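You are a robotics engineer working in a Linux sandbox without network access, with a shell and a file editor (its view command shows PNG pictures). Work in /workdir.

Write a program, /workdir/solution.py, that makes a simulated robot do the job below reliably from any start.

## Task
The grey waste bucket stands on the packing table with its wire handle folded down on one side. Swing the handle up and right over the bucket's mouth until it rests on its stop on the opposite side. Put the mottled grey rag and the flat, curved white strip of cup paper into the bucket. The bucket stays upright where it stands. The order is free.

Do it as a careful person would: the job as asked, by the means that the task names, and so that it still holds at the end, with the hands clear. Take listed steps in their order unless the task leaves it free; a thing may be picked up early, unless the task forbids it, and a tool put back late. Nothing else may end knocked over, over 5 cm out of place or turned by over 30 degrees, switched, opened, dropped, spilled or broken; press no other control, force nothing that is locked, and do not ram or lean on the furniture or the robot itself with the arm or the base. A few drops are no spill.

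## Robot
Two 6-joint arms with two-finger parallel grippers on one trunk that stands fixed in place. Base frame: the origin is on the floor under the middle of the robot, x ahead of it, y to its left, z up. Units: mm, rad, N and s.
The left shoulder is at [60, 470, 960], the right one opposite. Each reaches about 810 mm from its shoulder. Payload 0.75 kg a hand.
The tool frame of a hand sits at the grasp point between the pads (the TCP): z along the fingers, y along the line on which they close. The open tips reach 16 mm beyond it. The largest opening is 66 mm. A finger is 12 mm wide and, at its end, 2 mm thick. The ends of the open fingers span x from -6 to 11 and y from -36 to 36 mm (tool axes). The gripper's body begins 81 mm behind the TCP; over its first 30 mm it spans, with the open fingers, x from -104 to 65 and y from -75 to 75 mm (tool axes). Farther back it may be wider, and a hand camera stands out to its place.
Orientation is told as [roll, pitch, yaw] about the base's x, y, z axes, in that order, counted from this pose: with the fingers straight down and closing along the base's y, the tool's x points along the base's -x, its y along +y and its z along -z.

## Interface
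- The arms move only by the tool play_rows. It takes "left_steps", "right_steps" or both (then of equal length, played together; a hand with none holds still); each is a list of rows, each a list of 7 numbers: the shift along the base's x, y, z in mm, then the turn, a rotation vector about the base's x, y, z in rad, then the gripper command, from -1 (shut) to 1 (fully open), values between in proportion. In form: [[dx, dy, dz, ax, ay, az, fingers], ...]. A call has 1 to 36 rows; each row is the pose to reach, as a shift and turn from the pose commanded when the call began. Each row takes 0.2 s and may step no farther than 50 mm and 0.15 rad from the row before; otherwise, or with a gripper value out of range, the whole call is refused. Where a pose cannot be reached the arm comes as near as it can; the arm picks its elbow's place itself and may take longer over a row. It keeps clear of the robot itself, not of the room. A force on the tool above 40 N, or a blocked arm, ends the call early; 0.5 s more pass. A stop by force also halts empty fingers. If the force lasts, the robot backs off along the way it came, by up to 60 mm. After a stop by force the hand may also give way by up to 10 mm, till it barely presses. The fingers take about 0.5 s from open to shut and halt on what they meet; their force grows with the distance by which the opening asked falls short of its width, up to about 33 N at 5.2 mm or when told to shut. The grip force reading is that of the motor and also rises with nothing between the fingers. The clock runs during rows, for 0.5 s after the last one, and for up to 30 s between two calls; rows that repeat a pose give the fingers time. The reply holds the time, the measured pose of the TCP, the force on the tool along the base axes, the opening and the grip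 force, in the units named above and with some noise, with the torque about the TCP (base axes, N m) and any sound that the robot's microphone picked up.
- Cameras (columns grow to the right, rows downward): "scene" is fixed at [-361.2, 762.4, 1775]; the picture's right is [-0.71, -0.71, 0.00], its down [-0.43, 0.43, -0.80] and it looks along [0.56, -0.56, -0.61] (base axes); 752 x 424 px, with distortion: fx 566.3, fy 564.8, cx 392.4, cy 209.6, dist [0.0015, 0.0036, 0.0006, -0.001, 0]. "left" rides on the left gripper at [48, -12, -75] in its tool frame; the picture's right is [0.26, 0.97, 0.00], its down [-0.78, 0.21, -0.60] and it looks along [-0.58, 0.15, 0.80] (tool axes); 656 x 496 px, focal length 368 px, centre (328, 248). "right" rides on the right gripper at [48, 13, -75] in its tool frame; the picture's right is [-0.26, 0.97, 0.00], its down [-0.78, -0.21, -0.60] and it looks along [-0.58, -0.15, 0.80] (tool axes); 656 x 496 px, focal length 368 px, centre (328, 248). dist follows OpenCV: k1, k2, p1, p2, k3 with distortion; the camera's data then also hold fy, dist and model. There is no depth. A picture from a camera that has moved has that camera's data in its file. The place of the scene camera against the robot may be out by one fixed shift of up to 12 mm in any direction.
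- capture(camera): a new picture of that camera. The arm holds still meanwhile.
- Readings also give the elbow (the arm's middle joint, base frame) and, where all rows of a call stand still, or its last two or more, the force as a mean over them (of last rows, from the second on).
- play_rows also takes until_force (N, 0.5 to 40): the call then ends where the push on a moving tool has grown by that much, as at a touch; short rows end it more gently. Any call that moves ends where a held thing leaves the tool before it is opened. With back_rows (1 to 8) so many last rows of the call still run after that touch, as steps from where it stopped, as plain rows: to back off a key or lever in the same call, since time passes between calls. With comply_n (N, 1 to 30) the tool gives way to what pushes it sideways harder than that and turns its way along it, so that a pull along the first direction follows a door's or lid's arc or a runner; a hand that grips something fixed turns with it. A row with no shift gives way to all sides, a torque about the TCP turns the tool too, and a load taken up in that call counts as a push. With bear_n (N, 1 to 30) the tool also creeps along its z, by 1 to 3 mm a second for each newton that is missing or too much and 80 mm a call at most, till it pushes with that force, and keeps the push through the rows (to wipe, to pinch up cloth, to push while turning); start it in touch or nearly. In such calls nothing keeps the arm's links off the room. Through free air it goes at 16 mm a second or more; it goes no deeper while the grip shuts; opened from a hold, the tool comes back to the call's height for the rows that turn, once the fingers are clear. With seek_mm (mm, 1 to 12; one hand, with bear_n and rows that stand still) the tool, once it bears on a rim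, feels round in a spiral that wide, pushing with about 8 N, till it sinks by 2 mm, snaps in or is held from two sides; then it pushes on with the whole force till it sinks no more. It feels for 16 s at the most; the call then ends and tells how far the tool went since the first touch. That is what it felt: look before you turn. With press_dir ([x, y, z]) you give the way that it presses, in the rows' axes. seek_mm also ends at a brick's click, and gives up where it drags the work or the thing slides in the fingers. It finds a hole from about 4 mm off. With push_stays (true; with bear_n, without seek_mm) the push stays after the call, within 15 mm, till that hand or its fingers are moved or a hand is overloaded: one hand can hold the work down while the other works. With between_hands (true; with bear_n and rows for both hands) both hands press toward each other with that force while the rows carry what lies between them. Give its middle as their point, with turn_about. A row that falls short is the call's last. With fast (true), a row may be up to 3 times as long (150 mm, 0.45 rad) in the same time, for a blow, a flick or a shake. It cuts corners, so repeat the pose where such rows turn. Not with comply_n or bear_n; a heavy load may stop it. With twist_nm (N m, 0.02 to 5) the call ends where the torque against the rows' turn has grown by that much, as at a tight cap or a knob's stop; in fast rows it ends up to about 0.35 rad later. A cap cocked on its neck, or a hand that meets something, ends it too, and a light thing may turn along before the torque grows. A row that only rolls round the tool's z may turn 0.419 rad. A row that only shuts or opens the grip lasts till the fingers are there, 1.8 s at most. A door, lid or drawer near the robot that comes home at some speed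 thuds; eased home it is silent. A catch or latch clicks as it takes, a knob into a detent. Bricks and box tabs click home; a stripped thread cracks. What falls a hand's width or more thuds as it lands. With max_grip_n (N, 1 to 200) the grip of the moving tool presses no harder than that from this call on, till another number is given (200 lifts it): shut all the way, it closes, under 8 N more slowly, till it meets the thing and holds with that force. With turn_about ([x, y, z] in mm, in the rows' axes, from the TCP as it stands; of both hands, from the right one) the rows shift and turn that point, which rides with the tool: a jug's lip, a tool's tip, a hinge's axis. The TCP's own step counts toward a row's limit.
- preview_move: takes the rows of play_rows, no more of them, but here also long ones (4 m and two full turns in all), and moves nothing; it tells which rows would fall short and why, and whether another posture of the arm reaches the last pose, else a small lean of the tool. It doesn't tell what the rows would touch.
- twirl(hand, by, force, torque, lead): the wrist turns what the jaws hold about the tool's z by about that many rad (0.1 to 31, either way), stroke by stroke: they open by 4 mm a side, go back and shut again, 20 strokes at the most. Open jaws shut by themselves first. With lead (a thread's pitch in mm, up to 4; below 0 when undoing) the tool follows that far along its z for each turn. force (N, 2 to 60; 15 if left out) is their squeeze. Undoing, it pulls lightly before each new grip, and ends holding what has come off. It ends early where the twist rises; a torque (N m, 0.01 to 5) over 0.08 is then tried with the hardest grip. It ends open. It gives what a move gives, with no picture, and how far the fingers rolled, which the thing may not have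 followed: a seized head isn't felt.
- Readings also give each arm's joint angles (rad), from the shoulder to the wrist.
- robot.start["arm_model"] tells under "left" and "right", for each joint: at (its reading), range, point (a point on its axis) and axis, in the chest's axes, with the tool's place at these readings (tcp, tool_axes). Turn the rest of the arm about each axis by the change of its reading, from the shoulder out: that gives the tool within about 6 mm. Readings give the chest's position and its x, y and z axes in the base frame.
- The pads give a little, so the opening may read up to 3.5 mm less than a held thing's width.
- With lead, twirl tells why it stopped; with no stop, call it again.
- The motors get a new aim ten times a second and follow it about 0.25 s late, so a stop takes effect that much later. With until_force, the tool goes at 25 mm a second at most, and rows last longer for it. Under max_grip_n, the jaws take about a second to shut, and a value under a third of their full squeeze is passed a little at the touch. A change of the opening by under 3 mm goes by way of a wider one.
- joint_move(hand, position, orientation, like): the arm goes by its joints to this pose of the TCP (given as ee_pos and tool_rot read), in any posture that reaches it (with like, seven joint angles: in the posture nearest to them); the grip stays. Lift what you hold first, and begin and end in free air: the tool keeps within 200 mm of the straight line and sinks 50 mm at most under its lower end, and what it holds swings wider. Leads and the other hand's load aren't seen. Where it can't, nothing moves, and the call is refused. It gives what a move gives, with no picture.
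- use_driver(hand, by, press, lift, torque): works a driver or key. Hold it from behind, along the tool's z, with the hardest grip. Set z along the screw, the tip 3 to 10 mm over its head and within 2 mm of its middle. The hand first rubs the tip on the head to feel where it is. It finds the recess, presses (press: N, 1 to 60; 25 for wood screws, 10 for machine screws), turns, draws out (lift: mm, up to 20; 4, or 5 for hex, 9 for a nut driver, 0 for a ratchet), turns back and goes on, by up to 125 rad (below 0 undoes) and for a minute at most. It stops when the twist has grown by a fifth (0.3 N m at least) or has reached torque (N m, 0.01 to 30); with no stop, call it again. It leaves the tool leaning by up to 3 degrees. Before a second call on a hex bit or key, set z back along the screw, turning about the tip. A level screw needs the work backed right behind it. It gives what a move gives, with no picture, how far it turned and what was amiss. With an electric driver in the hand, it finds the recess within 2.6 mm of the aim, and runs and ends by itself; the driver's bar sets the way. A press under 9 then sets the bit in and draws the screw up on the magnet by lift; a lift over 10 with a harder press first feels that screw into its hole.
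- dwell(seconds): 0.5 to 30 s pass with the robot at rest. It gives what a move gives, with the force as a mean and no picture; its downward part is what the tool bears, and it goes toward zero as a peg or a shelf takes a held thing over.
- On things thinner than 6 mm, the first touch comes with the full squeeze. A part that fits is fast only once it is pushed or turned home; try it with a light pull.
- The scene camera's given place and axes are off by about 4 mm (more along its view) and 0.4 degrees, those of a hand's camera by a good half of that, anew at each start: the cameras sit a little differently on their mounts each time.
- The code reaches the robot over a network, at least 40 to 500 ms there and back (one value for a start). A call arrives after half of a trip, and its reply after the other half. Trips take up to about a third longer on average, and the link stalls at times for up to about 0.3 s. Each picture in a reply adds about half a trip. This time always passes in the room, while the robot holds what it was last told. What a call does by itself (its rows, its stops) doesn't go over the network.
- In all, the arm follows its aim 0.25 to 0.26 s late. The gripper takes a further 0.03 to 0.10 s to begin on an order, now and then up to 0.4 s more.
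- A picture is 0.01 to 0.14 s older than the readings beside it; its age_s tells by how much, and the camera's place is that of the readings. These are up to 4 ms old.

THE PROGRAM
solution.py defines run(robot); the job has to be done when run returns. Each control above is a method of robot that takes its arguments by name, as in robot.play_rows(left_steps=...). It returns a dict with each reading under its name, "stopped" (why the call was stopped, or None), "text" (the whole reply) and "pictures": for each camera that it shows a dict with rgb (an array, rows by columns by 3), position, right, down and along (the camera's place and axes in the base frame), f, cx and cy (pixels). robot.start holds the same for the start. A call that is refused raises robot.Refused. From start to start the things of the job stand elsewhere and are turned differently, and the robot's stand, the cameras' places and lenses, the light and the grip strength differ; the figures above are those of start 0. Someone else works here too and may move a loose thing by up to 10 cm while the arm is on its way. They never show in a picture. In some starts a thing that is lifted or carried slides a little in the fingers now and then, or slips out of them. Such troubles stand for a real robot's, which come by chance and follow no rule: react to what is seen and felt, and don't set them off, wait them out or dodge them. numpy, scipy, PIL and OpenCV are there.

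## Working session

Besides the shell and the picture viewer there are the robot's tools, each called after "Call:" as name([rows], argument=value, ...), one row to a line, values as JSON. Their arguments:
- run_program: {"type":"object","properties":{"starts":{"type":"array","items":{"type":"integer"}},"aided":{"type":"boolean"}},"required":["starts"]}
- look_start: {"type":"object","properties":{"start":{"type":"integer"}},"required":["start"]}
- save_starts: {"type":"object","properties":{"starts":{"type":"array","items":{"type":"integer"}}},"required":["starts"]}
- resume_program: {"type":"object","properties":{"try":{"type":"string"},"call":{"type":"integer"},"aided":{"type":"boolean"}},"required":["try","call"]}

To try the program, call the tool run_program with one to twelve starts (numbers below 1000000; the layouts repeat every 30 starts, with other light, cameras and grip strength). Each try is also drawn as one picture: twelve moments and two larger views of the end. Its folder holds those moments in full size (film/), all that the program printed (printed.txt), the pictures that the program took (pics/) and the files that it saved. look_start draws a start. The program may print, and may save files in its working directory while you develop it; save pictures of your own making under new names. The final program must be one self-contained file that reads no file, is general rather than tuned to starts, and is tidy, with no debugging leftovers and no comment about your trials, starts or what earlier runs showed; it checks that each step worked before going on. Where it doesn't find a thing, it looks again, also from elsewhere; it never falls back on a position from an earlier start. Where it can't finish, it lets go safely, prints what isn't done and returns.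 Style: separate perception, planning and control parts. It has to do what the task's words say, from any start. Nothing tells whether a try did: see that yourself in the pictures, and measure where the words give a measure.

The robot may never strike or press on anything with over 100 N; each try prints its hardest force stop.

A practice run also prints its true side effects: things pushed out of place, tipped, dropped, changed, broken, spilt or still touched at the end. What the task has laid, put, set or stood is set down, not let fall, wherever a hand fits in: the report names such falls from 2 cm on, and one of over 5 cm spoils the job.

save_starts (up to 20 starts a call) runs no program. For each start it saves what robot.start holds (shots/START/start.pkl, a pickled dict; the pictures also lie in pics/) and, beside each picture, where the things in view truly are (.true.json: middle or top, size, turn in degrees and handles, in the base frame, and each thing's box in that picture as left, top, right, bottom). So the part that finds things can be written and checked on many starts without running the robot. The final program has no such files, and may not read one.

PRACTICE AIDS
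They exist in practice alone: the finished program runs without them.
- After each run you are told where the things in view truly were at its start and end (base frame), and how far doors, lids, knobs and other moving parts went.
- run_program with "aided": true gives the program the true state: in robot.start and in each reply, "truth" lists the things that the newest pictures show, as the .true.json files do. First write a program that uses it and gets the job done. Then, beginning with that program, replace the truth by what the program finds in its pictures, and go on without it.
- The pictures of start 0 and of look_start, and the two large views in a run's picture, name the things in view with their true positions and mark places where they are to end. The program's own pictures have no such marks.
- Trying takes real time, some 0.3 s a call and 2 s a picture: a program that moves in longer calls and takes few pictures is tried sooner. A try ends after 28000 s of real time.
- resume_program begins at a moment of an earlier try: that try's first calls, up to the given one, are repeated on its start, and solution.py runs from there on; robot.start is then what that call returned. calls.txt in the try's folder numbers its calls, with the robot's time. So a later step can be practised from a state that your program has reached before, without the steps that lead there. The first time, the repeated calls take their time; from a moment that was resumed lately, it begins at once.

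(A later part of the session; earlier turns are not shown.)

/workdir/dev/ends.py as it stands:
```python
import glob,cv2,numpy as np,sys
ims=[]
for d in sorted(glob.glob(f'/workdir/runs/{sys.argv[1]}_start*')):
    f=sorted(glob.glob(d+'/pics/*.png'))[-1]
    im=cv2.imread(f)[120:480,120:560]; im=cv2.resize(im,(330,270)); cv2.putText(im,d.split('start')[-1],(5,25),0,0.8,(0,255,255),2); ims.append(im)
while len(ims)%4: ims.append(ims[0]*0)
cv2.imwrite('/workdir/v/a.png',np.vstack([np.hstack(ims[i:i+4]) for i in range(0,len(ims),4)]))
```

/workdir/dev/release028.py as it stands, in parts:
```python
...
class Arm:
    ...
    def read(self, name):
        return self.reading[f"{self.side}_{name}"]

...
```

View /workdir/v/a.png

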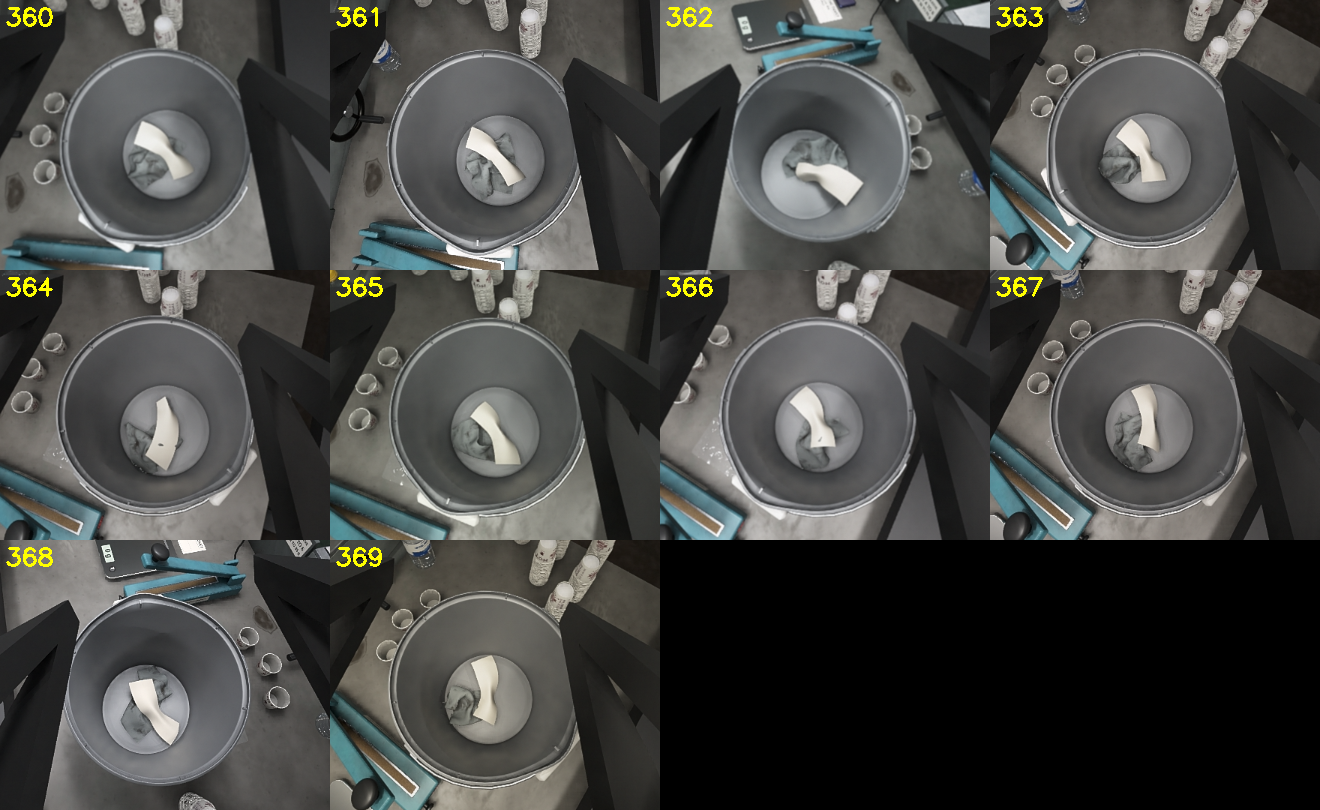

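Call:
run_program(starts=[370,371,372,373,374,375,376,377,378,379])

```text
start 370: the program ran to its end; ended at 204 s after 102 calls; force stops 0; side effects: none; picture: runs/030_start370/film.png
truly, at the start (base frame, mm): waste bucket handle middle [503.0, -47.0, 988.0], turned to 93.0 degrees (shut 93.0, open -93.0); cotton rag middle [260.0, -220.0, 753.0], its own corners [[179.0, -169.0, 751.0], [207.0, -307.0, 751.0], [338.0, -268.0, 756.0], [311.0, -134.0, 752.0]], 93% lying open; waste bucket middle [508.0, 86.0, 883.0], turned -2.0 degrees; paper cup blank middle [280.0, 300.0, 750.0], its own corners [[217.0, 335.0, 750.0], [284.0, 228.0, 750.0], [339.0, 238.0, 750.0], [250.0, 380.0, 750.0]], 100% lying open; top cup middle [430.0, -370.0, 876.0], turned -90.0 degrees; top cup middle [425.0, -280.0, 876.0], turned -23.0 degrees; counted cup stack middle [430.0, -370.0, 823.0], turned -90.0 degrees; top cup middle [530.0, -365.0, 876.0], turned 111.0 degrees; counted cup stack middle [425.0, -280.0, 823.0], turned -23.0 degrees; top cup middle [525.0, -270.0, 876.0], turned 178.0 degrees; cup scale tare button middle [414.0, 415.0, 769.0], slid to -0.0 (shut 0.0, open 2.0); counted cup stack middle [530.0, -365.0, 823.0], turned 111.0 degrees; top cup middle [435.0, -190.0, 876.0], turned 44.0 degrees; sealer timer dial middle [414.0, 314.0, 771.0], turned to 105.0 degrees (shut 0.0, open 245.0); sealer arm middle [585.0, 300.0, 880.0], turned to 24.0 degrees (shut 24.0, open 0.0); counted cup stack middle [525.0, -270.0, 823.0], turned 178.0 degrees
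truly, at the end (base frame, mm): waste bucket handle middle [511.0, 218.0, 988.0], turned to -93.0 degrees (shut 93.0, open -93.0); cotton rag middle [512.0, 119.0, 764.0], its own corners [[533.0, 137.0, 755.0], [478.0, 33.0, 757.0], [571.0, 127.0, 763.0], [539.0, 181.0, 781.0]], 45% lying open; waste bucket middle [507.0, 85.0, 883.0], turned -2.0 degrees; paper cup blank middle [524.0, 75.0, 771.0], its own corners [[591.0, 79.0, 755.0], [487.0, 132.0, 778.0], [445.0, 98.0, 783.0], [588.0, 23.0, 755.0]], 95% lying open; top cup middle [430.0, -370.0, 876.0], turned -90.0 degrees; top cup middle [425.0, -280.0, 876.0], turned -23.0 degrees; counted cup stack middle [430.0, -370.0, 823.0], turned -90.0 degrees; top cup middle [530.0, -365.0, 876.0], turned 111.0 degrees; counted cup stack middle [425.0, -280.0, 823.0], turned -23.0 degrees; top cup middle [525.0, -270.0, 876.0], turned 178.0 degrees; counted cup stack middle [530.0, -365.0, 823.0], turned 111.0 degrees; top cup middle [435.0, -190.0, 876.0], turned 44.0 degrees; sealer timer dial middle [414.0, 314.0, 771.0], turned to 105.0 degrees (shut 0.0, open 245.0); sealer arm middle [585.0, 300.0, 880.0], turned to 24.0 degrees (shut 24.0, open 0.0); counted cup stack middle [525.0, -270.0, 823.0], turned 178.0 degrees; top cup middle [635.0, -355.0, 876.0], turned -115.0 degrees
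truly, parts that move: waste bucket handle turns from 93 (shut) to -93 (open) degrees: 93 at the start, -93 to 93 on the way, -93 at the end; cup scale tare button slides from 0 (shut) to 2 (open) mm: -0 at the start, -0 to -0 on the way, -0 at the end; sealer timer dial turns from 0 (shut) to 245 (open) degrees: 105 at the start, 105 to 105 on the way, 105 at the end; sealer arm turns from 24 (shut) to 0 (open) degrees: 24 at the start, 24 to 24 on the way, 24 at the end; hand wheel turns from 0 (shut) to 360 (open) degrees: 0 at the start, 0 to 0 on the way, 0 at the end
Done: swing the handle over.
Done: put the rag into the bucket.
Done: put the paper strip into the bucket.
Done: take the hands away.

start 371: the program ran to its end; ended at 245 s after 104 calls; force stops 0; side effects: none; picture: runs/030_start371/film.png
truly, at the start (base frame, mm): waste bucket handle middle [588.0, 72.0, 988.0], turned to 93.0 degrees (shut 93.0, open -93.0); cotton rag middle [260.0, -220.0, 753.0], its own corners [[179.0, -169.0, 751.0], [207.0, -307.0, 751.0], [338.0, -268.0, 756.0], [311.0, -134.0, 752.0]], 93% lying open; waste bucket middle [456.0, 88.0, 883.0], turned 83.0 degrees; paper cup blank middle [280.0, 300.0, 750.0], its own corners [[217.0, 335.0, 750.0], [284.0, 228.0, 750.0], [339.0, 238.0, 750.0], [250.0, 380.0, 750.0]], 100% lying open; top cup middle [430.0, -370.0, 876.0], turned -90.0 degrees; top cup middle [425.0, -280.0, 876.0], turned -23.0 degrees; counted cup stack middle [430.0, -370.0, 823.0], turned -90.0 degrees; top cup middle [530.0, -365.0, 876.0], turned 111.0 degrees; counted cup stack middle [425.0, -280.0, 823.0], turned -23.0 degrees; top cup middle [525.0, -270.0, 876.0], turned 178.0 degrees; cup scale tare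 button middle [414.0, 415.0, 769.0], slid to -0.0 (shut 0.0, open 2.0); counted cup stack middle [530.0, -365.0, 823.0], turned 111.0 degrees; top cup middle [435.0, -190.0, 876.0], turned 44.0 degrees; sealer timer dial middle [414.0, 314.0, 771.0], turned to 105.0 degrees (shut 0.0, open 245.0); sealer arm middle [585.0, 300.0, 880.0], turned to 24.0 degrees (shut 24.0, open 0.0); counted cup stack middle [525.0, -270.0, 823.0], turned 178.0 degrees
truly, at the end (base frame, mm): waste bucket handle middle [320.0, 113.0, 988.0], turned to -93.0 degrees (shut 93.0, open -93.0); cotton rag middle [469.0, 132.0, 763.0], its own corners [[446.0, 186.0, 757.0], [443.0, 53.0, 758.0], [536.0, 144.0, 759.0], [464.0, 198.0, 774.0]], 48% lying open; waste bucket middle [451.0, 97.0, 883.0], turned 83.0 degrees; paper cup blank middle [440.0, 100.0, 785.0], its own corners [[505.0, 87.0, 806.0], [417.0, 165.0, 779.0], [374.0, 141.0, 755.0], [490.0, 35.0, 796.0]], 89% lying open; top cup middle [430.0, -370.0, 876.0], turned -90.0 degrees; top cup middle [425.0, -280.0, 876.0], turned -23.0 degrees; counted cup stack middle [430.0, -370.0, 823.0], turned -90.0 degrees; top cup middle [530.0, -365.0, 876.0], turned 111.0 degrees; counted cup stack middle [425.0, -280.0, 823.0], turned -23.0 degrees; cup scale tare button middle [414.0, 415.0, 769.0], slid to -0.0 (shut 0.0, open 2.0); top cup middle [525.0, -270.0, 876.0], turned 178.0 degrees; counted cup stack middle [530.0, -365.0, 823.0], turned 111.0 degrees; top cup middle [435.0, -190.0, 876.0], turned 44.0 degrees; sealer arm middle [585.0, 300.0, 880.0], turned to 24.0 degrees (shut 24.0, open 0.0); sealer timer dial middle [414.0, 314.0, 771.0], turned to 105.0 degrees (shut 0.0, open 245.0); cup scale middle [500.0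, 470.0, 759.0], turned -90.0 degrees
truly, parts that move: waste bucket handle turns from 93 (shut) to -93 (open) degrees: 93 at the start, -93 to 93 on the way, -93 at the end; cup scale tare button slides from 0 (shut) to 2 (open) mm: -0 at the start, -0 to -0 on the way, -0 at the end; sealer timer dial turns from 0 (shut) to 245 (open) degrees: 105 at the start, 105 to 105 on the way, 105 at the end; sealer arm turns from 24 (shut) to 0 (open) degrees: 24 at the start, 24 to 24 on the way, 24 at the end; hand wheel turns from 0 (shut) to 360 (open) degrees: 0 at the start, 0 to 0 on the way, 0 at the end
Done: swing the handle over.
Done: put the rag into the bucket.
Done: put the paper strip into the bucket.
Done: take the hands away.

start 372: the program ran to its end; ended at 202 s after 104 calls; force stops 1, the hardest at 40 N; side effects: none; picture: runs/030_start372/film.png
truly, at the start (base frame, mm): waste bucket handle middle [337.0, 61.0, 988.0], turned to 93.0 degrees (shut 93.0, open -93.0); cotton rag middle [260.0, -170.0, 753.0], its own corners [[179.0, -119.0, 751.0], [207.0, -257.0, 751.0], [338.0, -218.0, 756.0], [311.0, -84.0, 752.0]], 93% lying open; waste bucket middle [466.0, 91.0, 883.0], turned -77.0 degrees; paper cup blank middle [280.0, 350.0, 750.0], its own corners [[217.0, 385.0, 750.0], [284.0, 278.0, 750.0], [339.0, 288.0, 750.0], [250.0, 430.0, 750.0]], 100% lying open; top cup middle [430.0, -320.0, 876.0], turned -90.0 degrees; counted cup stack middle [430.0, -320.0, 823.0], turned -90.0 degrees; top cup middle [425.0, -230.0, 876.0], turned -23.0 degrees; top cup middle [530.0, -315.0, 876.0], turned 111.0 degrees; cup scale tare button middle [414.0, 465.0, 769.0], slid to -0.0 (shut 0.0, open 2.0);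 sealer arm middle [585.0, 350.0, 880.0], turned to 24.0 degrees (shut 24.0, open 0.0); sealer timer dial middle [414.0, 364.0, 771.0], turned to 105.0 degrees (shut 0.0, open 245.0); counted cup stack middle [425.0, -230.0, 823.0], turned -23.0 degrees; counted cup stack middle [530.0, -315.0, 823.0], turned 111.0 degrees; top cup middle [525.0, -220.0, 876.0], turned 178.0 degrees; cup scale middle [500.0, 520.0, 759.0], turned -90.0 degrees
truly, at the end (base frame, mm): waste bucket handle middle [595.0, 121.0, 988.0], turned to -93.0 degrees (shut 93.0, open -93.0); cotton rag middle [493.0, 117.0, 765.0], its own corners [[517.0, 143.0, 755.0], [434.0, 52.0, 755.0], [534.0, 68.0, 760.0], [532.0, 169.0, 790.0]], 49% lying open; waste bucket middle [466.0, 91.0, 883.0], turned -77.0 degrees; paper cup blank middle [459.0, 80.0, 780.0], its own corners [[401.0, 111.0, 761.0], [476.0, 19.0, 755.0], [527.0, 33.0, 772.0], [413.0, 147.0, 800.0]], 82% lying open; top cup middle [430.0, -320.0, 876.0], turned -90.0 degrees; counted cup stack middle [430.0, -320.0, 823.0], turned -90.0 degrees; top cup middle [425.0, -230.0, 876.0], turned -23.0 degrees; top cup middle [530.0, -315.0, 876.0], turned 111.0 degrees; sealer arm middle [585.0, 350.0, 880.0], turned to 24.0 degrees (shut 24.0, open 0.0); sealer timer dial middle [414.0, 364.0, 771.0], turned to 105.0 degrees (shut 0.0, open 245.0); counted cup stack middle [425.0, -230.0, 823.0], turned -23.0 degrees; counted cup stack middle [530.0, -315.0, 823.0], turned 111.0 degrees; top cup middle [525.0, -220.0, 876.0], turned 178.0 degrees; cup scale middle [500.0, 520.0, 759.0], turned -90.0 degrees; top cup middle [435.0, -140.0, 876.0], turned 44.0 degrees
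truly, parts that move: waste bucket handle turns from 93 (shut) to -93 (open) degrees: 93 at the start, -93 to 93 on the way, -93 at the end; cup scale tare button slides from 0 (shut) to 2 (open) mm: -0 at the start, -0 to -0 on the way, -0 at the end; sealer arm turns from 24 (shut) to 0 (open) degrees: 24 at the start, 24 to 24 on the way, 24 at the end; sealer timer dial turns from 0 (shut) to 245 (open) degrees: 105 at the start, 105 to 105 on the way, 105 at the end; hand wheel turns from 0 (shut) to 360 (open) degrees: 0 at the start, 0 to 0 on the way, 0 at the end
Done: swing the handle over.
Done: put the rag into the bucket.
Done: put the paper strip into the bucket.
Done: take the hands away.

start 373: the program ran to its end; ended at 242 s after 105 calls; force stops 0; side effects: none; picture: runs/030_start373/film.png
truly, at the start (base frame, mm): waste bucket handle middle [302.0, -65.0, 988.0], turned to 93.0 degrees (shut 93.0, open -93.0); cotton rag middle [260.0, -220.0, 753.0], its own corners [[179.0, -169.0, 751.0], [207.0, -307.0, 751.0], [338.0, -268.0, 756.0], [311.0, -134.0, 752.0]], 93% lying open; waste bucket middle [355.0, 57.0, 883.0], turned -24.0 degrees; paper cup blank middle [280.0, 300.0, 750.0], its own corners [[217.0, 335.0, 750.0], [284.0, 228.0, 750.0], [339.0, 238.0, 750.0], [250.0, 380.0, 750.0]], 100% lying open; top cup middle [430.0, -370.0, 876.0], turned -90.0 degrees; top cup middle [425.0, -280.0, 876.0], turned -23.0 degrees; counted cup stack middle [430.0, -370.0, 823.0], turned -90.0 degrees; top cup middle [530.0, -365.0, 876.0], turned 111.0 degrees; counted cup stack middle [425.0, -280.0, 823.0], turned -23.0 degrees; top cup middle [525.0, -270.0, 876.0], turned 178.0 degrees; cup scale tare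 button middle [414.0, 415.0, 769.0], slid to -0.0 (shut 0.0, open 2.0); counted cup stack middle [530.0, -365.0, 823.0], turned 111.0 degrees; top cup middle [435.0, -190.0, 876.0], turned 44.0 degrees; sealer arm middle [585.0, 300.0, 880.0], turned to 24.0 degrees (shut 24.0, open 0.0); sealer timer dial middle [414.0, 314.0, 771.0], turned to 105.0 degrees (shut 0.0, open 245.0); counted cup stack middle [525.0, -270.0, 823.0], turned 178.0 degrees
truly, at the end (base frame, mm): waste bucket handle middle [408.0, 179.0, 988.0], turned to -93.0 degrees (shut 93.0, open -93.0); cotton rag middle [348.0, 79.0, 762.0], its own corners [[319.0, 24.0, 755.0], [394.0, 53.0, 755.0], [377.0, 155.0, 766.0], [355.0, 136.0, 755.0]], 54% lying open; waste bucket middle [355.0, 57.0, 883.0], turned -24.0 degrees; paper cup blank middle [353.0, 61.0, 782.0], its own corners [[416.0, 45.0, 764.0], [327.0, 120.0, 760.0], [280.0, 103.0, 783.0], [406.0, -3.0, 790.0]], 86% lying open; top cup middle [430.0, -370.0, 876.0], turned -90.0 degrees; top cup middle [425.0, -280.0, 876.0], turned -23.0 degrees; counted cup stack middle [430.0, -370.0, 823.0], turned -90.0 degrees; top cup middle [530.0, -365.0, 876.0], turned 111.0 degrees; counted cup stack middle [425.0, -280.0, 823.0], turned -23.0 degrees; top cup middle [525.0, -270.0, 876.0], turned 178.0 degrees; counted cup stack middle [530.0, -365.0, 823.0], turned 111.0 degrees; top cup middle [435.0, -190.0, 876.0], turned 44.0 degrees; sealer arm middle [585.0, 300.0, 880.0], turned to 24.0 degrees (shut 24.0, open 0.0); sealer timer dial middle [414.0, 314.0, 771.0], turned to 105.0 degrees (shut 0.0, open 245.0); counted cup stack middle [525.0, -270.0, 823.0], turned 178.0 degrees; top cup middle [635.0, -355.0, 876.0], turned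 -115.0 degrees
truly, parts that move: waste bucket handle turns from 93 (shut) to -93 (open) degrees: 93 at the start, -93 to 93 on the way, -93 at the end; cup scale tare button slides from 0 (shut) to 2 (open) mm: -0 at the start, -0 to -0 on the way, -0 at the end; sealer arm turns from 24 (shut) to 0 (open) degrees: 24 at the start, 24 to 24 on the way, 24 at the end; sealer timer dial turns from 0 (shut) to 245 (open) degrees: 105 at the start, 105 to 105 on the way, 105 at the end
Done: swing the handle over.
Done: put the rag into the bucket.
Done: put the paper strip into the bucket.
Done: take the hands away.

start 374: the program ran to its end; ended at 196 s after 102 calls; force stops 0; side effects: none; picture: runs/030_start374/film.png
truly, at the start (base frame, mm): waste bucket handle middle [484.0, -108.0, 988.0], turned to 93.0 degrees (shut 93.0, open -93.0); cotton rag middle [310.0, -270.0, 753.0], its own corners [[229.0, -219.0, 751.0], [257.0, -357.0, 751.0], [388.0, -318.0, 756.0], [361.0, -184.0, 752.0]], 93% lying open; waste bucket middle [484.0, 25.0, 883.0], turned 0.0 degrees; paper cup blank middle [330.0, 250.0, 750.0], its own corners [[267.0, 285.0, 750.0], [334.0, 178.0, 750.0], [389.0, 188.0, 750.0], [300.0, 330.0, 750.0]], 100% lying open; top cup middle [480.0, -420.0, 876.0], turned -90.0 degrees; top cup middle [475.0, -330.0, 876.0], turned -23.0 degrees; counted cup stack middle [480.0, -420.0, 823.0], turned -90.0 degrees; counted cup stack middle [475.0, -330.0, 823.0], turned -23.0 degrees; top cup middle [580.0, -415.0, 876.0], turned 111.0 degrees; top cup middle [485.0, -240.0, 876.0], turned 44.0 degrees; top cup middle [575.0, -320.0, 876.0], turned 178.0 degrees; counted cup stack middle [580.0, -415.0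, 823.0], turned 111.0 degrees; counted cup stack middle [485.0, -240.0, 823.0], turned 44.0 degrees
truly, at the end (base frame, mm): waste bucket handle middle [484.0, 157.0, 988.0], turned to -93.0 degrees (shut 93.0, open -93.0); cotton rag middle [529.0, 64.0, 771.0], its own corners [[464.0, 18.0, 755.0], [510.0, 111.0, 756.0], [564.0, 16.0, 755.0], [521.0, 116.0, 759.0]], 38% lying open; waste bucket middle [485.0, 24.0, 883.0], turned 0.0 degrees; paper cup blank middle [499.0, 25.0, 771.0], its own corners [[558.0, -13.0, 769.0], [502.0, 92.0, 774.0], [448.0, 91.0, 774.0], [523.0, -55.0, 761.0]], 95% lying open; top cup middle [480.0, -420.0, 876.0], turned -90.0 degrees; top cup middle [475.0, -330.0, 876.0], turned -23.0 degrees; counted cup stack middle [480.0, -420.0, 823.0], turned -90.0 degrees; top cup middle [580.0, -415.0, 876.0], turned 111.0 degrees; counted cup stack middle [475.0, -330.0, 823.0], turned -23.0 degrees; top cup middle [485.0, -240.0, 876.0], turned 44.0 degrees; top cup middle [575.0, -320.0, 876.0], turned 178.0 degrees; counted cup stack middle [580.0, -415.0, 823.0], turned 111.0 degrees; counted cup stack middle [485.0, -240.0, 823.0], turned 44.0 degrees; counted cup stack middle [575.0, -320.0, 823.0], turned 178.0 degrees
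truly, parts that move: waste bucket handle turns from 93 (shut) to -93 (open) degrees: 93 at the start, -93 to 93 on the way, -93 at the end; cup scale tare button slides from 0 (shut) to 2 (open) mm: -0 at the start, -0 to -0 on the way, -0 at the end; sealer arm turns from 24 (shut) to 0 (open) degrees: 24 at the start, 24 to 24 on the way, 24 at the end; hand wheel turns from 0 (shut) to 360 (open) degrees: 0 at the start, 0 to 0 on the way, 0 at the end; sealer timer dial turns from 0 (shut) to 245 (open) degrees: 105 at the start, 105 to 105 on the way, 105 at the end
Done: swing the handle over.
Done: put the rag into the bucket.
Done: put the paper strip into the bucket.
Done: take the hands away.

start 375: the program ran to its end; ended at 189 s after 103 calls; force stops 1, the hardest at 40 N; side effects: none; picture: runs/030_start375/film.png
truly, at the start (base frame, mm): waste bucket handle middle [494.0, -53.0, 988.0], turned to 93.0 degrees (shut 93.0, open -93.0); cotton rag middle [310.0, -170.0, 753.0], its own corners [[229.0, -119.0, 751.0], [257.0, -257.0, 751.0], [388.0, -218.0, 756.0], [361.0, -84.0, 752.0]], 93% lying open; waste bucket middle [498.0, 80.0, 883.0], turned -2.0 degrees; paper cup blank middle [330.0, 350.0, 750.0], its own corners [[267.0, 385.0, 750.0], [334.0, 278.0, 750.0], [389.0, 288.0, 750.0], [300.0, 430.0, 750.0]], 100% lying open; top cup middle [480.0, -320.0, 876.0], turned -90.0 degrees; counted cup stack middle [480.0, -320.0, 823.0], turned -90.0 degrees; top cup middle [475.0, -230.0, 876.0], turned -23.0 degrees; cup scale tare button middle [464.0, 465.0, 769.0], slid to -0.0 (shut 0.0, open 2.0); top cup middle [580.0, -315.0, 876.0], turned 111.0 degrees; sealer timer dial middle [464.0, 364.0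, 771.0], turned to 105.0 degrees (shut 0.0, open 245.0); counted cup stack middle [475.0, -230.0, 823.0], turned -23.0 degrees
truly, at the end (base frame, mm): waste bucket handle middle [502.0, 212.0, 988.0], turned to -93.0 degrees (shut 93.0, open -93.0); cotton rag middle [547.0, 72.0, 769.0], its own corners [[533.0, 8.0, 755.0], [588.0, 42.0, 757.0], [586.0, 49.0, 759.0], [506.0, 98.0, 755.0]], 36% lying open; waste bucket middle [498.0, 79.0, 883.0], turned -2.0 degrees; paper cup blank middle [503.0, 75.0, 781.0], its own corners [[563.0, 52.0, 804.0], [483.0, 139.0, 792.0], [443.0, 128.0, 755.0], [550.0, 6.0, 782.0]], 79% lying open; top cup middle [480.0, -320.0, 876.0], turned -90.0 degrees; counted cup stack middle [480.0, -320.0, 823.0], turned -90.0 degrees; top cup middle [475.0, -230.0, 876.0], turned -23.0 degrees; top cup middle [580.0, -315.0, 876.0], turned 111.0 degrees; cup scale tare button middle [464.0, 465.0, 769.0], slid to -0.0 (shut 0.0, open 2.0); sealer timer dial middle [464.0, 364.0, 771.0], turned to 105.0 degrees (shut 0.0, open 245.0); counted cup stack middle [475.0, -230.0, 823.0], turned -23.0 degrees; counted cup stack middle [580.0, -315.0, 823.0], turned 111.0 degrees; sealer arm middle [635.0, 350.0, 880.0], turned to 24.0 degrees (shut 24.0, open 0.0)
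truly, parts that move: waste bucket handle turns from 93 (shut) to -93 (open) degrees: 93 at the start, -93 to 93 on the way, -93 at the end; cup scale tare button slides from 0 (shut) to 2 (open) mm: -0 at the start, -0 to -0 on the way, -0 at the end; sealer timer dial turns from 0 (shut) to 245 (open) degrees: 105 at the start, 105 to 105 on the way, 105 at the end; sealer arm turns from 24 (shut) to 0 (open) degrees: 24 at the start, 24 to 24 on the way, 24 at the end
Done: swing the handle over.
Done: put the rag into the bucket.
Done: put the paper strip into the bucket.
Done: take the hands away.

start 376: the program ran to its end; ended at 232 s after 105 calls; force stops 0; side effects: none; picture: runs/030_start376/film.png
truly, at the start (base frame, mm): waste bucket handle middle [473.0, -138.0, 988.0], turned to 93.0 degrees (shut 93.0, open -93.0); cotton rag middle [310.0, -270.0, 753.0], its own corners [[229.0, -219.0, 751.0], [257.0, -357.0, 751.0], [388.0, -318.0, 756.0], [361.0, -184.0, 752.0]], 93% lying open; waste bucket middle [462.0, -6.0, 883.0], turned 5.0 degrees; paper cup blank middle [330.0, 250.0, 750.0], its own corners [[267.0, 285.0, 750.0], [334.0, 178.0, 750.0], [389.0, 188.0, 750.0], [300.0, 330.0, 750.0]], 100% lying open; top cup middle [480.0, -420.0, 876.0], turned -90.0 degrees; top cup middle [475.0, -330.0, 876.0], turned -23.0 degrees; counted cup stack middle [480.0, -420.0, 823.0], turned -90.0 degrees; counted cup stack middle [475.0, -330.0, 823.0], turned -23.0 degrees; top cup middle [580.0, -415.0, 876.0], turned 111.0 degrees; top cup middle [485.0, -240.0, 876.0], turned 44.0 degrees; top cup middle [575.0, -320.0, 876.0], turned 178.0 degrees; counted cup stack middle [580.0, -415.0, 823.0], turned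 111.0 degrees; cup scale tare button middle [464.0, 365.0, 769.0], slid to -0.0 (shut 0.0, open 2.0); counted cup stack middle [485.0, -240.0, 823.0], turned 44.0 degrees
truly, at the end (base frame, mm): waste bucket handle middle [452.0, 126.0, 988.0], turned to -93.0 degrees (shut 93.0, open -93.0); cotton rag middle [502.0, 19.0, 773.0], its own corners [[473.0, -45.0, 755.0], [538.0, 44.0, 755.0], [563.0, -3.0, 761.0], [474.0, 81.0, 760.0]], 46% lying open; waste bucket middle [463.0, -7.0, 883.0], turned 4.0 degrees; paper cup blank middle [433.0, -40.0, 763.0], its own corners [[455.0, -103.0, 755.0], [367.0, -27.0, 754.0], [380.0, 24.0, 769.0], [502.0, -84.0, 773.0]], 90% lying open; top cup middle [480.0, -420.0, 876.0], turned -90.0 degrees; top cup middle [475.0, -330.0, 876.0], turned -23.0 degrees; counted cup stack middle [480.0, -420.0, 823.0], turned -90.0 degrees; counted cup stack middle [475.0, -330.0, 823.0], turned -23.0 degrees; top cup middle [580.0, -415.0, 876.0], turned 111.0 degrees; top cup middle [485.0, -240.0, 876.0], turned 44.0 degrees; top cup middle [575.0, -320.0, 876.0], turned 178.0 degrees; cup scale tare button middle [464.0, 365.0, 769.0], slid to -0.0 (shut 0.0, open 2.0); counted cup stack middle [580.0, -415.0, 823.0], turned 111.0 degrees; counted cup stack middle [485.0, -240.0, 823.0], turned 44.0 degrees
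truly, parts that move: waste bucket handle turns from 93 (shut) to -93 (open) degrees: 93 at the start, -93 to 93 on the way, -93 at the end; cup scale tare button slides from 0 (shut) to 2 (open) mm: -0 at the start, -0 to -0 on the way, -0 at the end; sealer arm turns from 24 (shut) to 0 (open) degrees: 24 at the start, 24 to 24 on the way, 24 at the end; sealer timer dial turns from 0 (shut) to 245 (open) degrees: 105 at the start, 105 to 105 on the way, 105 at the end
Done: swing the handle over.
Done: put the rag into the bucket.
Done: put the paper strip into the bucket.
Done: take the hands away.

start 377: the program ran to its end; ended at 209 s after 103 calls; force stops 1, the hardest at 40 N; side effects: none; picture: runs/030_start377/film.png
truly, at the start (base frame, mm): waste bucket handle middle [440.0, 6.0, 988.0], turned to 93.0 degrees (shut 93.0, open -93.0); cotton rag middle [260.0, -170.0, 753.0], its own corners [[179.0, -119.0, 751.0], [207.0, -257.0, 751.0], [338.0, -218.0, 756.0], [311.0, -84.0, 752.0]], 93% lying open; waste bucket middle [442.0, 139.0, 883.0], turned -1.0 degrees; paper cup blank middle [280.0, 350.0, 750.0], its own corners [[217.0, 385.0, 750.0], [284.0, 278.0, 750.0], [339.0, 288.0, 750.0], [250.0, 430.0, 750.0]], 100% lying open; top cup middle [430.0, -320.0, 876.0], turned -90.0 degrees; counted cup stack middle [430.0, -320.0, 823.0], turned -90.0 degrees; top cup middle [425.0, -230.0, 876.0], turned -23.0 degrees; top cup middle [530.0, -315.0, 876.0], turned 111.0 degrees; cup scale tare button middle [414.0, 465.0, 769.0], slid to -0.0 (shut 0.0, open 2.0); sealer arm middle [585.0, 350.0, 880.0], turned to 24.0 degrees (shut 24.0, open 0.0); sealer timer dial middle [414.0, 364.0, 771.0], turned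 to 105.0 degrees (shut 0.0, open 245.0); counted cup stack middle [425.0, -230.0, 823.0], turned -23.0 degrees; counted cup stack middle [530.0, -315.0, 823.0], turned 111.0 degrees; top cup middle [525.0, -220.0, 876.0], turned 178.0 degrees; cup scale middle [500.0, 520.0, 759.0], turned -90.0 degrees
truly, at the end (base frame, mm): waste bucket handle middle [445.0, 272.0, 988.0], turned to -93.0 degrees (shut 93.0, open -93.0); cotton rag middle [451.0, 143.0, 763.0], its own corners [[399.0, 215.0, 755.0], [393.0, 70.0, 759.0], [509.0, 144.0, 759.0], [531.0, 173.0, 755.0]], 65% lying open; waste bucket middle [442.0, 139.0, 883.0], turned -1.0 degrees; paper cup blank middle [439.0, 146.0, 784.0], its own corners [[507.0, 150.0, 790.0], [403.0, 198.0, 756.0], [359.0, 167.0, 765.0], [503.0, 97.0, 804.0]], 91% lying open; top cup middle [430.0, -320.0, 876.0], turned -90.0 degrees; counted cup stack middle [430.0, -320.0, 823.0], turned -90.0 degrees; top cup middle [425.0, -230.0, 876.0], turned -23.0 degrees; top cup middle [530.0, -315.0, 876.0], turned 111.0 degrees; cup scale tare button middle [414.0, 465.0, 769.0], slid to -0.0 (shut 0.0, open 2.0); sealer arm middle [585.0, 350.0, 880.0], turned to 24.0 degrees (shut 24.0, open 0.0); sealer timer dial middle [414.0, 364.0, 771.0], turned to 105.0 degrees (shut 0.0, open 245.0); counted cup stack middle [425.0, -230.0, 823.0], turned -23.0 degrees; counted cup stack middle [530.0, -315.0, 823.0], turned 111.0 degrees; top cup middle [525.0, -220.0, 876.0], turned 178.0 degrees; top cup middle [435.0, -140.0, 876.0], turned 44.0 degrees; cup scale middle [500.0, 520.0, 759.0], turned -90.0 degrees
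truly, parts that move: waste bucket handle turns from 93 (shut) to -93 (open) degrees: 93 at the start, -93 to 93 on the way, -93 at the end; cup scale tare button slides from 0 (shut) to 2 (open) mm: -0 at the start, -0 to -0 on the way, -0 at the end; sealer arm turns from 24 (shut) to 0 (open) degrees: 24 at the start, 24 to 24 on the way, 24 at the end; sealer timer dial turns from 0 (shut) to 245 (open) degrees: 105 at the start, 105 to 105 on the way, 105 at the end
Done: swing the handle over.
Done: put the rag into the bucket.
Done: put the paper strip into the bucket.
Done: take the hands away.

start 378: the program ran to its end; ended at 185 s after 104 calls; force stops 1, the hardest at 40 N; side effects: none; picture: runs/030_start378/film.png
truly, at the start (base frame, mm): waste bucket handle middle [397.0, -61.0, 988.0], turned to 93.0 degrees (shut 93.0, open -93.0); cotton rag middle [260.0, -220.0, 753.0], its own corners [[179.0, -169.0, 751.0], [207.0, -307.0, 751.0], [338.0, -268.0, 756.0], [311.0, -134.0, 752.0]], 93% lying open; waste bucket middle [449.0, 61.0, 883.0], turned -23.0 degrees; paper cup blank middle [280.0, 300.0, 750.0], its own corners [[217.0, 335.0, 750.0], [284.0, 228.0, 750.0], [339.0, 238.0, 750.0], [250.0, 380.0, 750.0]], 100% lying open; top cup middle [430.0, -370.0, 876.0], turned -90.0 degrees; top cup middle [425.0, -280.0, 876.0], turned -23.0 degrees; counted cup stack middle [430.0, -370.0, 823.0], turned -90.0 degrees; top cup middle [530.0, -365.0, 876.0], turned 111.0 degrees; counted cup stack middle [425.0, -280.0, 823.0], turned -23.0 degrees; top cup middle [525.0, -270.0, 876.0], turned 178.0 degrees; cup scale tare button middle [414.0, 415.0, 769.0], slid to -0.0 (shut 0.0, open 2.0); counted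 cup stack middle [530.0, -365.0, 823.0], turned 111.0 degrees; top cup middle [435.0, -190.0, 876.0], turned 44.0 degrees; sealer timer dial middle [414.0, 314.0, 771.0], turned to 105.0 degrees (shut 0.0, open 245.0); sealer arm middle [585.0, 300.0, 880.0], turned to 24.0 degrees (shut 24.0, open 0.0); counted cup stack middle [525.0, -270.0, 823.0], turned 178.0 degrees
truly, at the end (base frame, mm): waste bucket handle middle [501.0, 183.0, 988.0], turned to -93.0 degrees (shut 93.0, open -93.0); cotton rag middle [482.0, 89.0, 763.0], its own corners [[470.0, 154.0, 755.0], [451.0, 32.0, 756.0], [521.0, 121.0, 755.0], [467.0, 133.0, 772.0]], 42% lying open; waste bucket middle [449.0, 61.0, 883.0], turned -23.0 degrees; paper cup blank middle [472.0, 53.0, 774.0], its own corners [[453.0, -14.0, 767.0], [429.0, 106.0, 763.0], [467.0, 135.0, 789.0], [506.0, -24.0, 778.0]], 86% lying open; top cup middle [430.0, -370.0, 876.0], turned -90.0 degrees; top cup middle [425.0, -280.0, 876.0], turned -23.0 degrees; counted cup stack middle [430.0, -370.0, 823.0], turned -90.0 degrees; top cup middle [530.0, -365.0, 876.0], turned 111.0 degrees; counted cup stack middle [425.0, -280.0, 823.0], turned -23.0 degrees; top cup middle [525.0, -270.0, 876.0], turned 178.0 degrees; counted cup stack middle [530.0, -365.0, 823.0], turned 111.0 degrees; top cup middle [435.0, -190.0, 876.0], turned 44.0 degrees; sealer timer dial middle [414.0, 314.0, 771.0], turned to 105.0 degrees (shut 0.0, open 245.0); sealer arm middle [585.0, 300.0, 880.0], turned to 24.0 degrees (shut 24.0, open 0.0); counted cup stack middle [525.0, -270.0, 823.0], turned 178.0 degrees; cup scale middle [500.0, 470.0, 759.0], turned -90.0 degrees
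truly, parts that move: waste bucket handle turns from 93 (shut) to -93 (open) degrees: 93 at the start, -93 to 93 on the way, -93 at the end; cup scale tare button slides from 0 (shut) to 2 (open) mm: -0 at the start, -0 to -0 on the way, -0 at the end; sealer timer dial turns from 0 (shut) to 245 (open) degrees: 105 at the start, 105 to 105 on the way, 105 at the end; sealer arm turns from 24 (shut) to 0 (open) degrees: 24 at the start, 24 to 24 on the way, 24 at the end; hand wheel turns from 0 (shut) to 360 (open) degrees: 0 at the start, 0 to 0 on the way, 0 at the end
Done: swing the handle over.
Done: put the rag into the bucket.
Done: put the paper strip into the bucket.
Done: take the hands away.

start 379: the program ran to its end; ended at 213 s after 104 calls; force stops 1, the hardest at 40 N; side effects: none; picture: runs/030_start379/film.png
truly, at the start (base frame, mm): waste bucket handle middle [604.0, 22.0, 988.0], turned to 93.0 degrees (shut 93.0, open -93.0); cotton rag middle [260.0, -220.0, 753.0], its own corners [[179.0, -169.0, 751.0], [207.0, -307.0, 751.0], [338.0, -268.0, 756.0], [311.0, -134.0, 752.0]], 93% lying open; waste bucket middle [477.0, 59.0, 883.0], turned 74.0 degrees; paper cup blank middle [280.0, 300.0, 750.0], its own corners [[217.0, 335.0, 750.0], [284.0, 228.0, 750.0], [339.0, 238.0, 750.0], [250.0, 380.0, 750.0]], 100% lying open; top cup middle [430.0, -370.0, 876.0], turned -90.0 degrees; top cup middle [425.0, -280.0, 876.0], turned -23.0 degrees; counted cup stack middle [430.0, -370.0, 823.0], turned -90.0 degrees; top cup middle [530.0, -365.0, 876.0], turned 111.0 degrees; counted cup stack middle [425.0, -280.0, 823.0], turned -23.0 degrees; top cup middle [525.0, -270.0, 876.0], turned 178.0 degrees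; cup scale tare button middle [414.0, 415.0, 769.0], slid to -0.0 (shut 0.0, open 2.0); counted cup stack middle [530.0, -365.0, 823.0], turned 111.0 degrees; top cup middle [435.0, -190.0, 876.0], turned 44.0 degrees; sealer timer dial middle [414.0, 314.0, 771.0], turned to 105.0 degrees (shut 0.0, open 245.0); sealer arm middle [585.0, 300.0, 880.0], turned to 24.0 degrees (shut 24.0, open 0.0); counted cup stack middle [525.0, -270.0, 823.0], turned 178.0 degrees
truly, at the end (base frame, mm): waste bucket handle middle [351.0, 98.0, 988.0], turned to -93.0 degrees (shut 93.0, open -93.0); cotton rag middle [516.0, 107.0, 767.0], its own corners [[538.0, 135.0, 768.0], [478.0, 43.0, 757.0], [565.0, 101.0, 778.0], [566.0, 109.0, 779.0]], 33% lying open; waste bucket middle [478.0, 61.0, 883.0], turned 74.0 degrees; paper cup blank middle [471.0, 56.0, 768.0], its own corners [[408.0, 77.0, 756.0], [487.0, -9.0, 755.0], [539.0, 8.0, 760.0], [425.0, 125.0, 777.0]], 92% lying open; top cup middle [430.0, -370.0, 876.0], turned -90.0 degrees; top cup middle [425.0, -280.0, 876.0], turned -23.0 degrees; counted cup stack middle [430.0, -370.0, 823.0], turned -90.0 degrees; top cup middle [530.0, -365.0, 876.0], turned 111.0 degrees; counted cup stack middle [425.0, -280.0, 823.0], turned -23.0 degrees; top cup middle [525.0, -270.0, 876.0], turned 178.0 degrees; counted cup stack middle [530.0, -365.0, 823.0], turned 111.0 degrees; top cup middle [435.0, -190.0, 876.0], turned 44.0 degrees; sealer arm middle [585.0, 300.0, 880.0], turned to 24.0 degrees (shut 24.0, open 0.0); cup scale middle [500.0, 470.0, 759.0], turned -90.0 degrees; counted cup stack middle [525.0, -270.0, 823.0], turned 178.0 degrees; top cup middle [635.0, -355.0, 876.0], turned -115.0 degrees
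truly, parts that move: waste bucket handle turns from 93 (shut) to -93 (open) degrees: 93 at the start, -93 to 93 on the way, -93 at the end; cup scale tare button slides from 0 (shut) to 2 (open) mm: -0 at the start, -0 to -0 on the way, -0 at the end; sealer timer dial turns from 0 (shut) to 245 (open) degrees: 105 at the start, 105 to 105 on the way, 105 at the end; sealer arm turns from 24 (shut) to 0 (open) degrees: 24 at the start, 24 to 24 on the way, 24 at the end; hand wheel turns from 0 (shut) to 360 (open) degrees: 0 at the start, 0 to 0 on the way, 0 at the end
Done: swing the handle over.
Done: put the rag into the bucket.
Done: put the paper strip into the bucket.
Done: take the hands away.
```

```bash
cd /workdir; python3 dev/ends.py 030; python3 - <<'E'
import glob
stops={353,358,361,367,369,372,375,377,378,379}
for d in sorted(glob.glob('runs/02[89]_*')+glob.glob('runs/030_*')):
    c=[l.split()[-1] for l in open(d+'/calls.txt') if l[0].isdigit()]
    n=[]
    for i,x in enumerate(c):
        if x=='dwell':
            j=i-1
            while c[j]=='play_rows': j-=1
            n.append((c[j][:3],i-1-j))
    s=int(d[-3:]); print(s,'STOP' if s in stops else '    ',n)
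E
cmp solution.py dev/release028.py && echo same; python3 - <<'E'
import ast,re
s=open('/workdir/solution.py').read(); t=ast.parse(s)
defs=[n.name for n in ast.walk(t) if isinstance(n,(ast.FunctionDef,ast.ClassDef))]+[x.id for n in t.body if isinstance(n,ast.Assign) for tg in n.targets for x in ast.walk(tg) if isinstance(x,ast.Name)]+[a.asname or a.name for n in t.body if isinstance(n,(ast.Import,ast.ImportFrom)) for a in n.names]
print('unused',[d for d in defs if len(re.findall(r'\b'+d+r'\b',s))<2 and not d.startswith('__')])
print([l for l in s.split('\n') if re.search(r'open\(|truth|pickle|note\(|trial|\bstart \d|debug',l)], max(map(len,s.split('\n'))))
E
```

```text
350      [('cap', 5), ('cap', 6)]
351      [('cap', 5), ('cap', 5)]
352      [('cap', 5), ('cap', 6)]
353 STOP [('cap', 5), ('cap', 7)]
354      [('cap', 5), ('cap', 5)]
355      [('cap', 5), ('cap', 6)]
356      [('cap', 5), ('cap', 5)]
357      [('cap', 5), ('cap', 5)]
358 STOP [('cap', 5), ('cap', 6)]
359      [('cap', 5), ('cap', 5)]
360      [('cap', 5), ('cap', 5)]
361 STOP [('cap', 5), ('cap', 6)]
362      [('cap', 5), ('cap', 5)]
363      [('cap', 5), ('cap', 6)]
364      [('cap', 5), ('cap', 5)]
365      [('cap', 5), ('cap', 5), ('dwe', 0), ('cap', 5)]
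366      [('cap', 5), ('cap', 6)]
367 STOP [('cap', 5), ('cap', 6)]
368      [('cap', 5), ('cap', 5)]
369 STOP [('cap', 5), ('cap', 6)]
370      [('cap', 5), ('cap', 5)]
371      [('cap', 5), ('cap', 5)]
372 STOP [('cap', 5), ('cap', 6)]
373      [('cap', 5), ('cap', 6)]
374      [('cap', 5), ('cap', 5)]
375 STOP [('cap', 5), ('cap', 6)]
376      [('cap', 5), ('cap', 5)]
377 STOP [('cap', 5), ('cap', 6)]
378 STOP [('cap', 5), ('cap', 6)]
379 STOP [('cap', 5), ('cap', 6)]
same
unused []
[] 120
```

View /workdir/v/a.png

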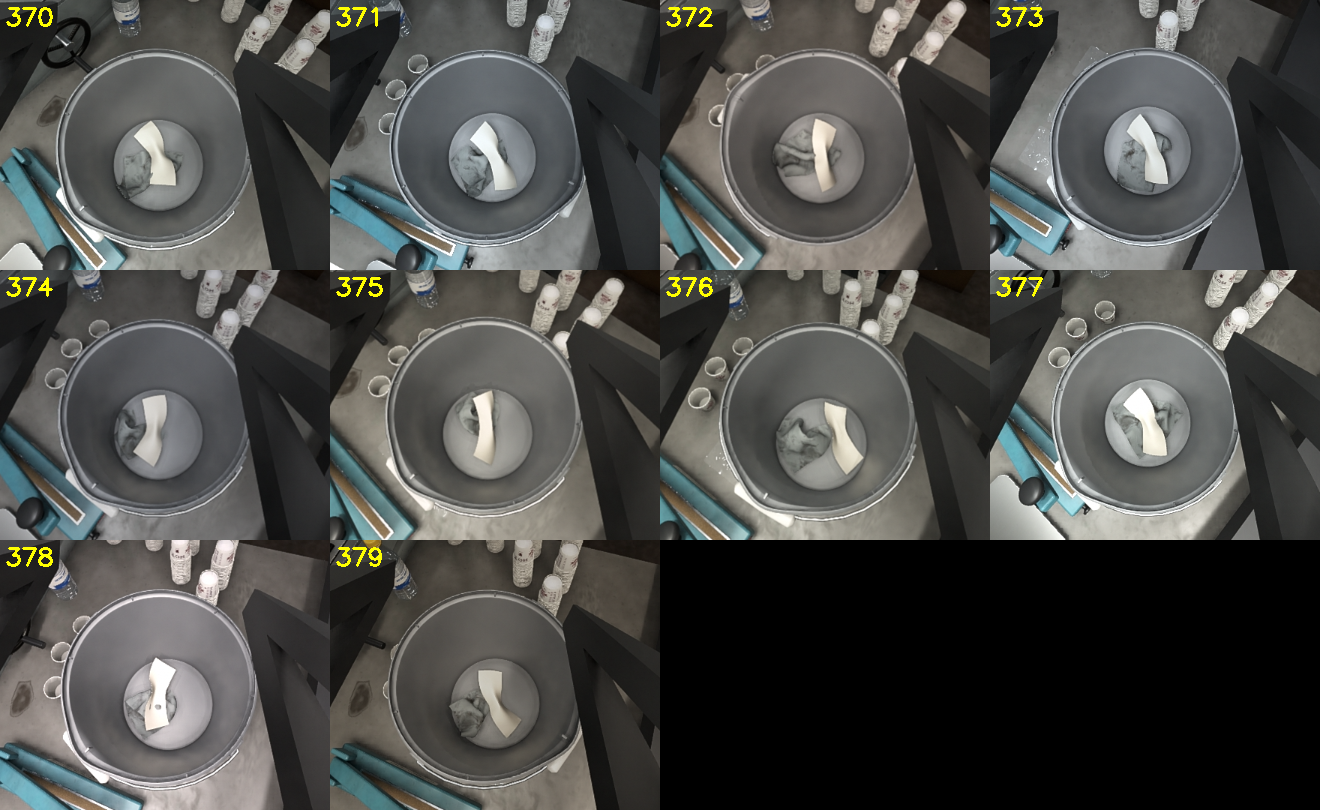

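```bash
cd /workdir && cmp solution.py dev/release028.py && echo same && python3 -m py_compile solution.py && echo compiles && wc -l solution.py && grep -nE "open\(|pickle|truth|imread|imwrite|np\.load|np\.save" solution.py
```

```text
same
compiles
1600 solution.py
```

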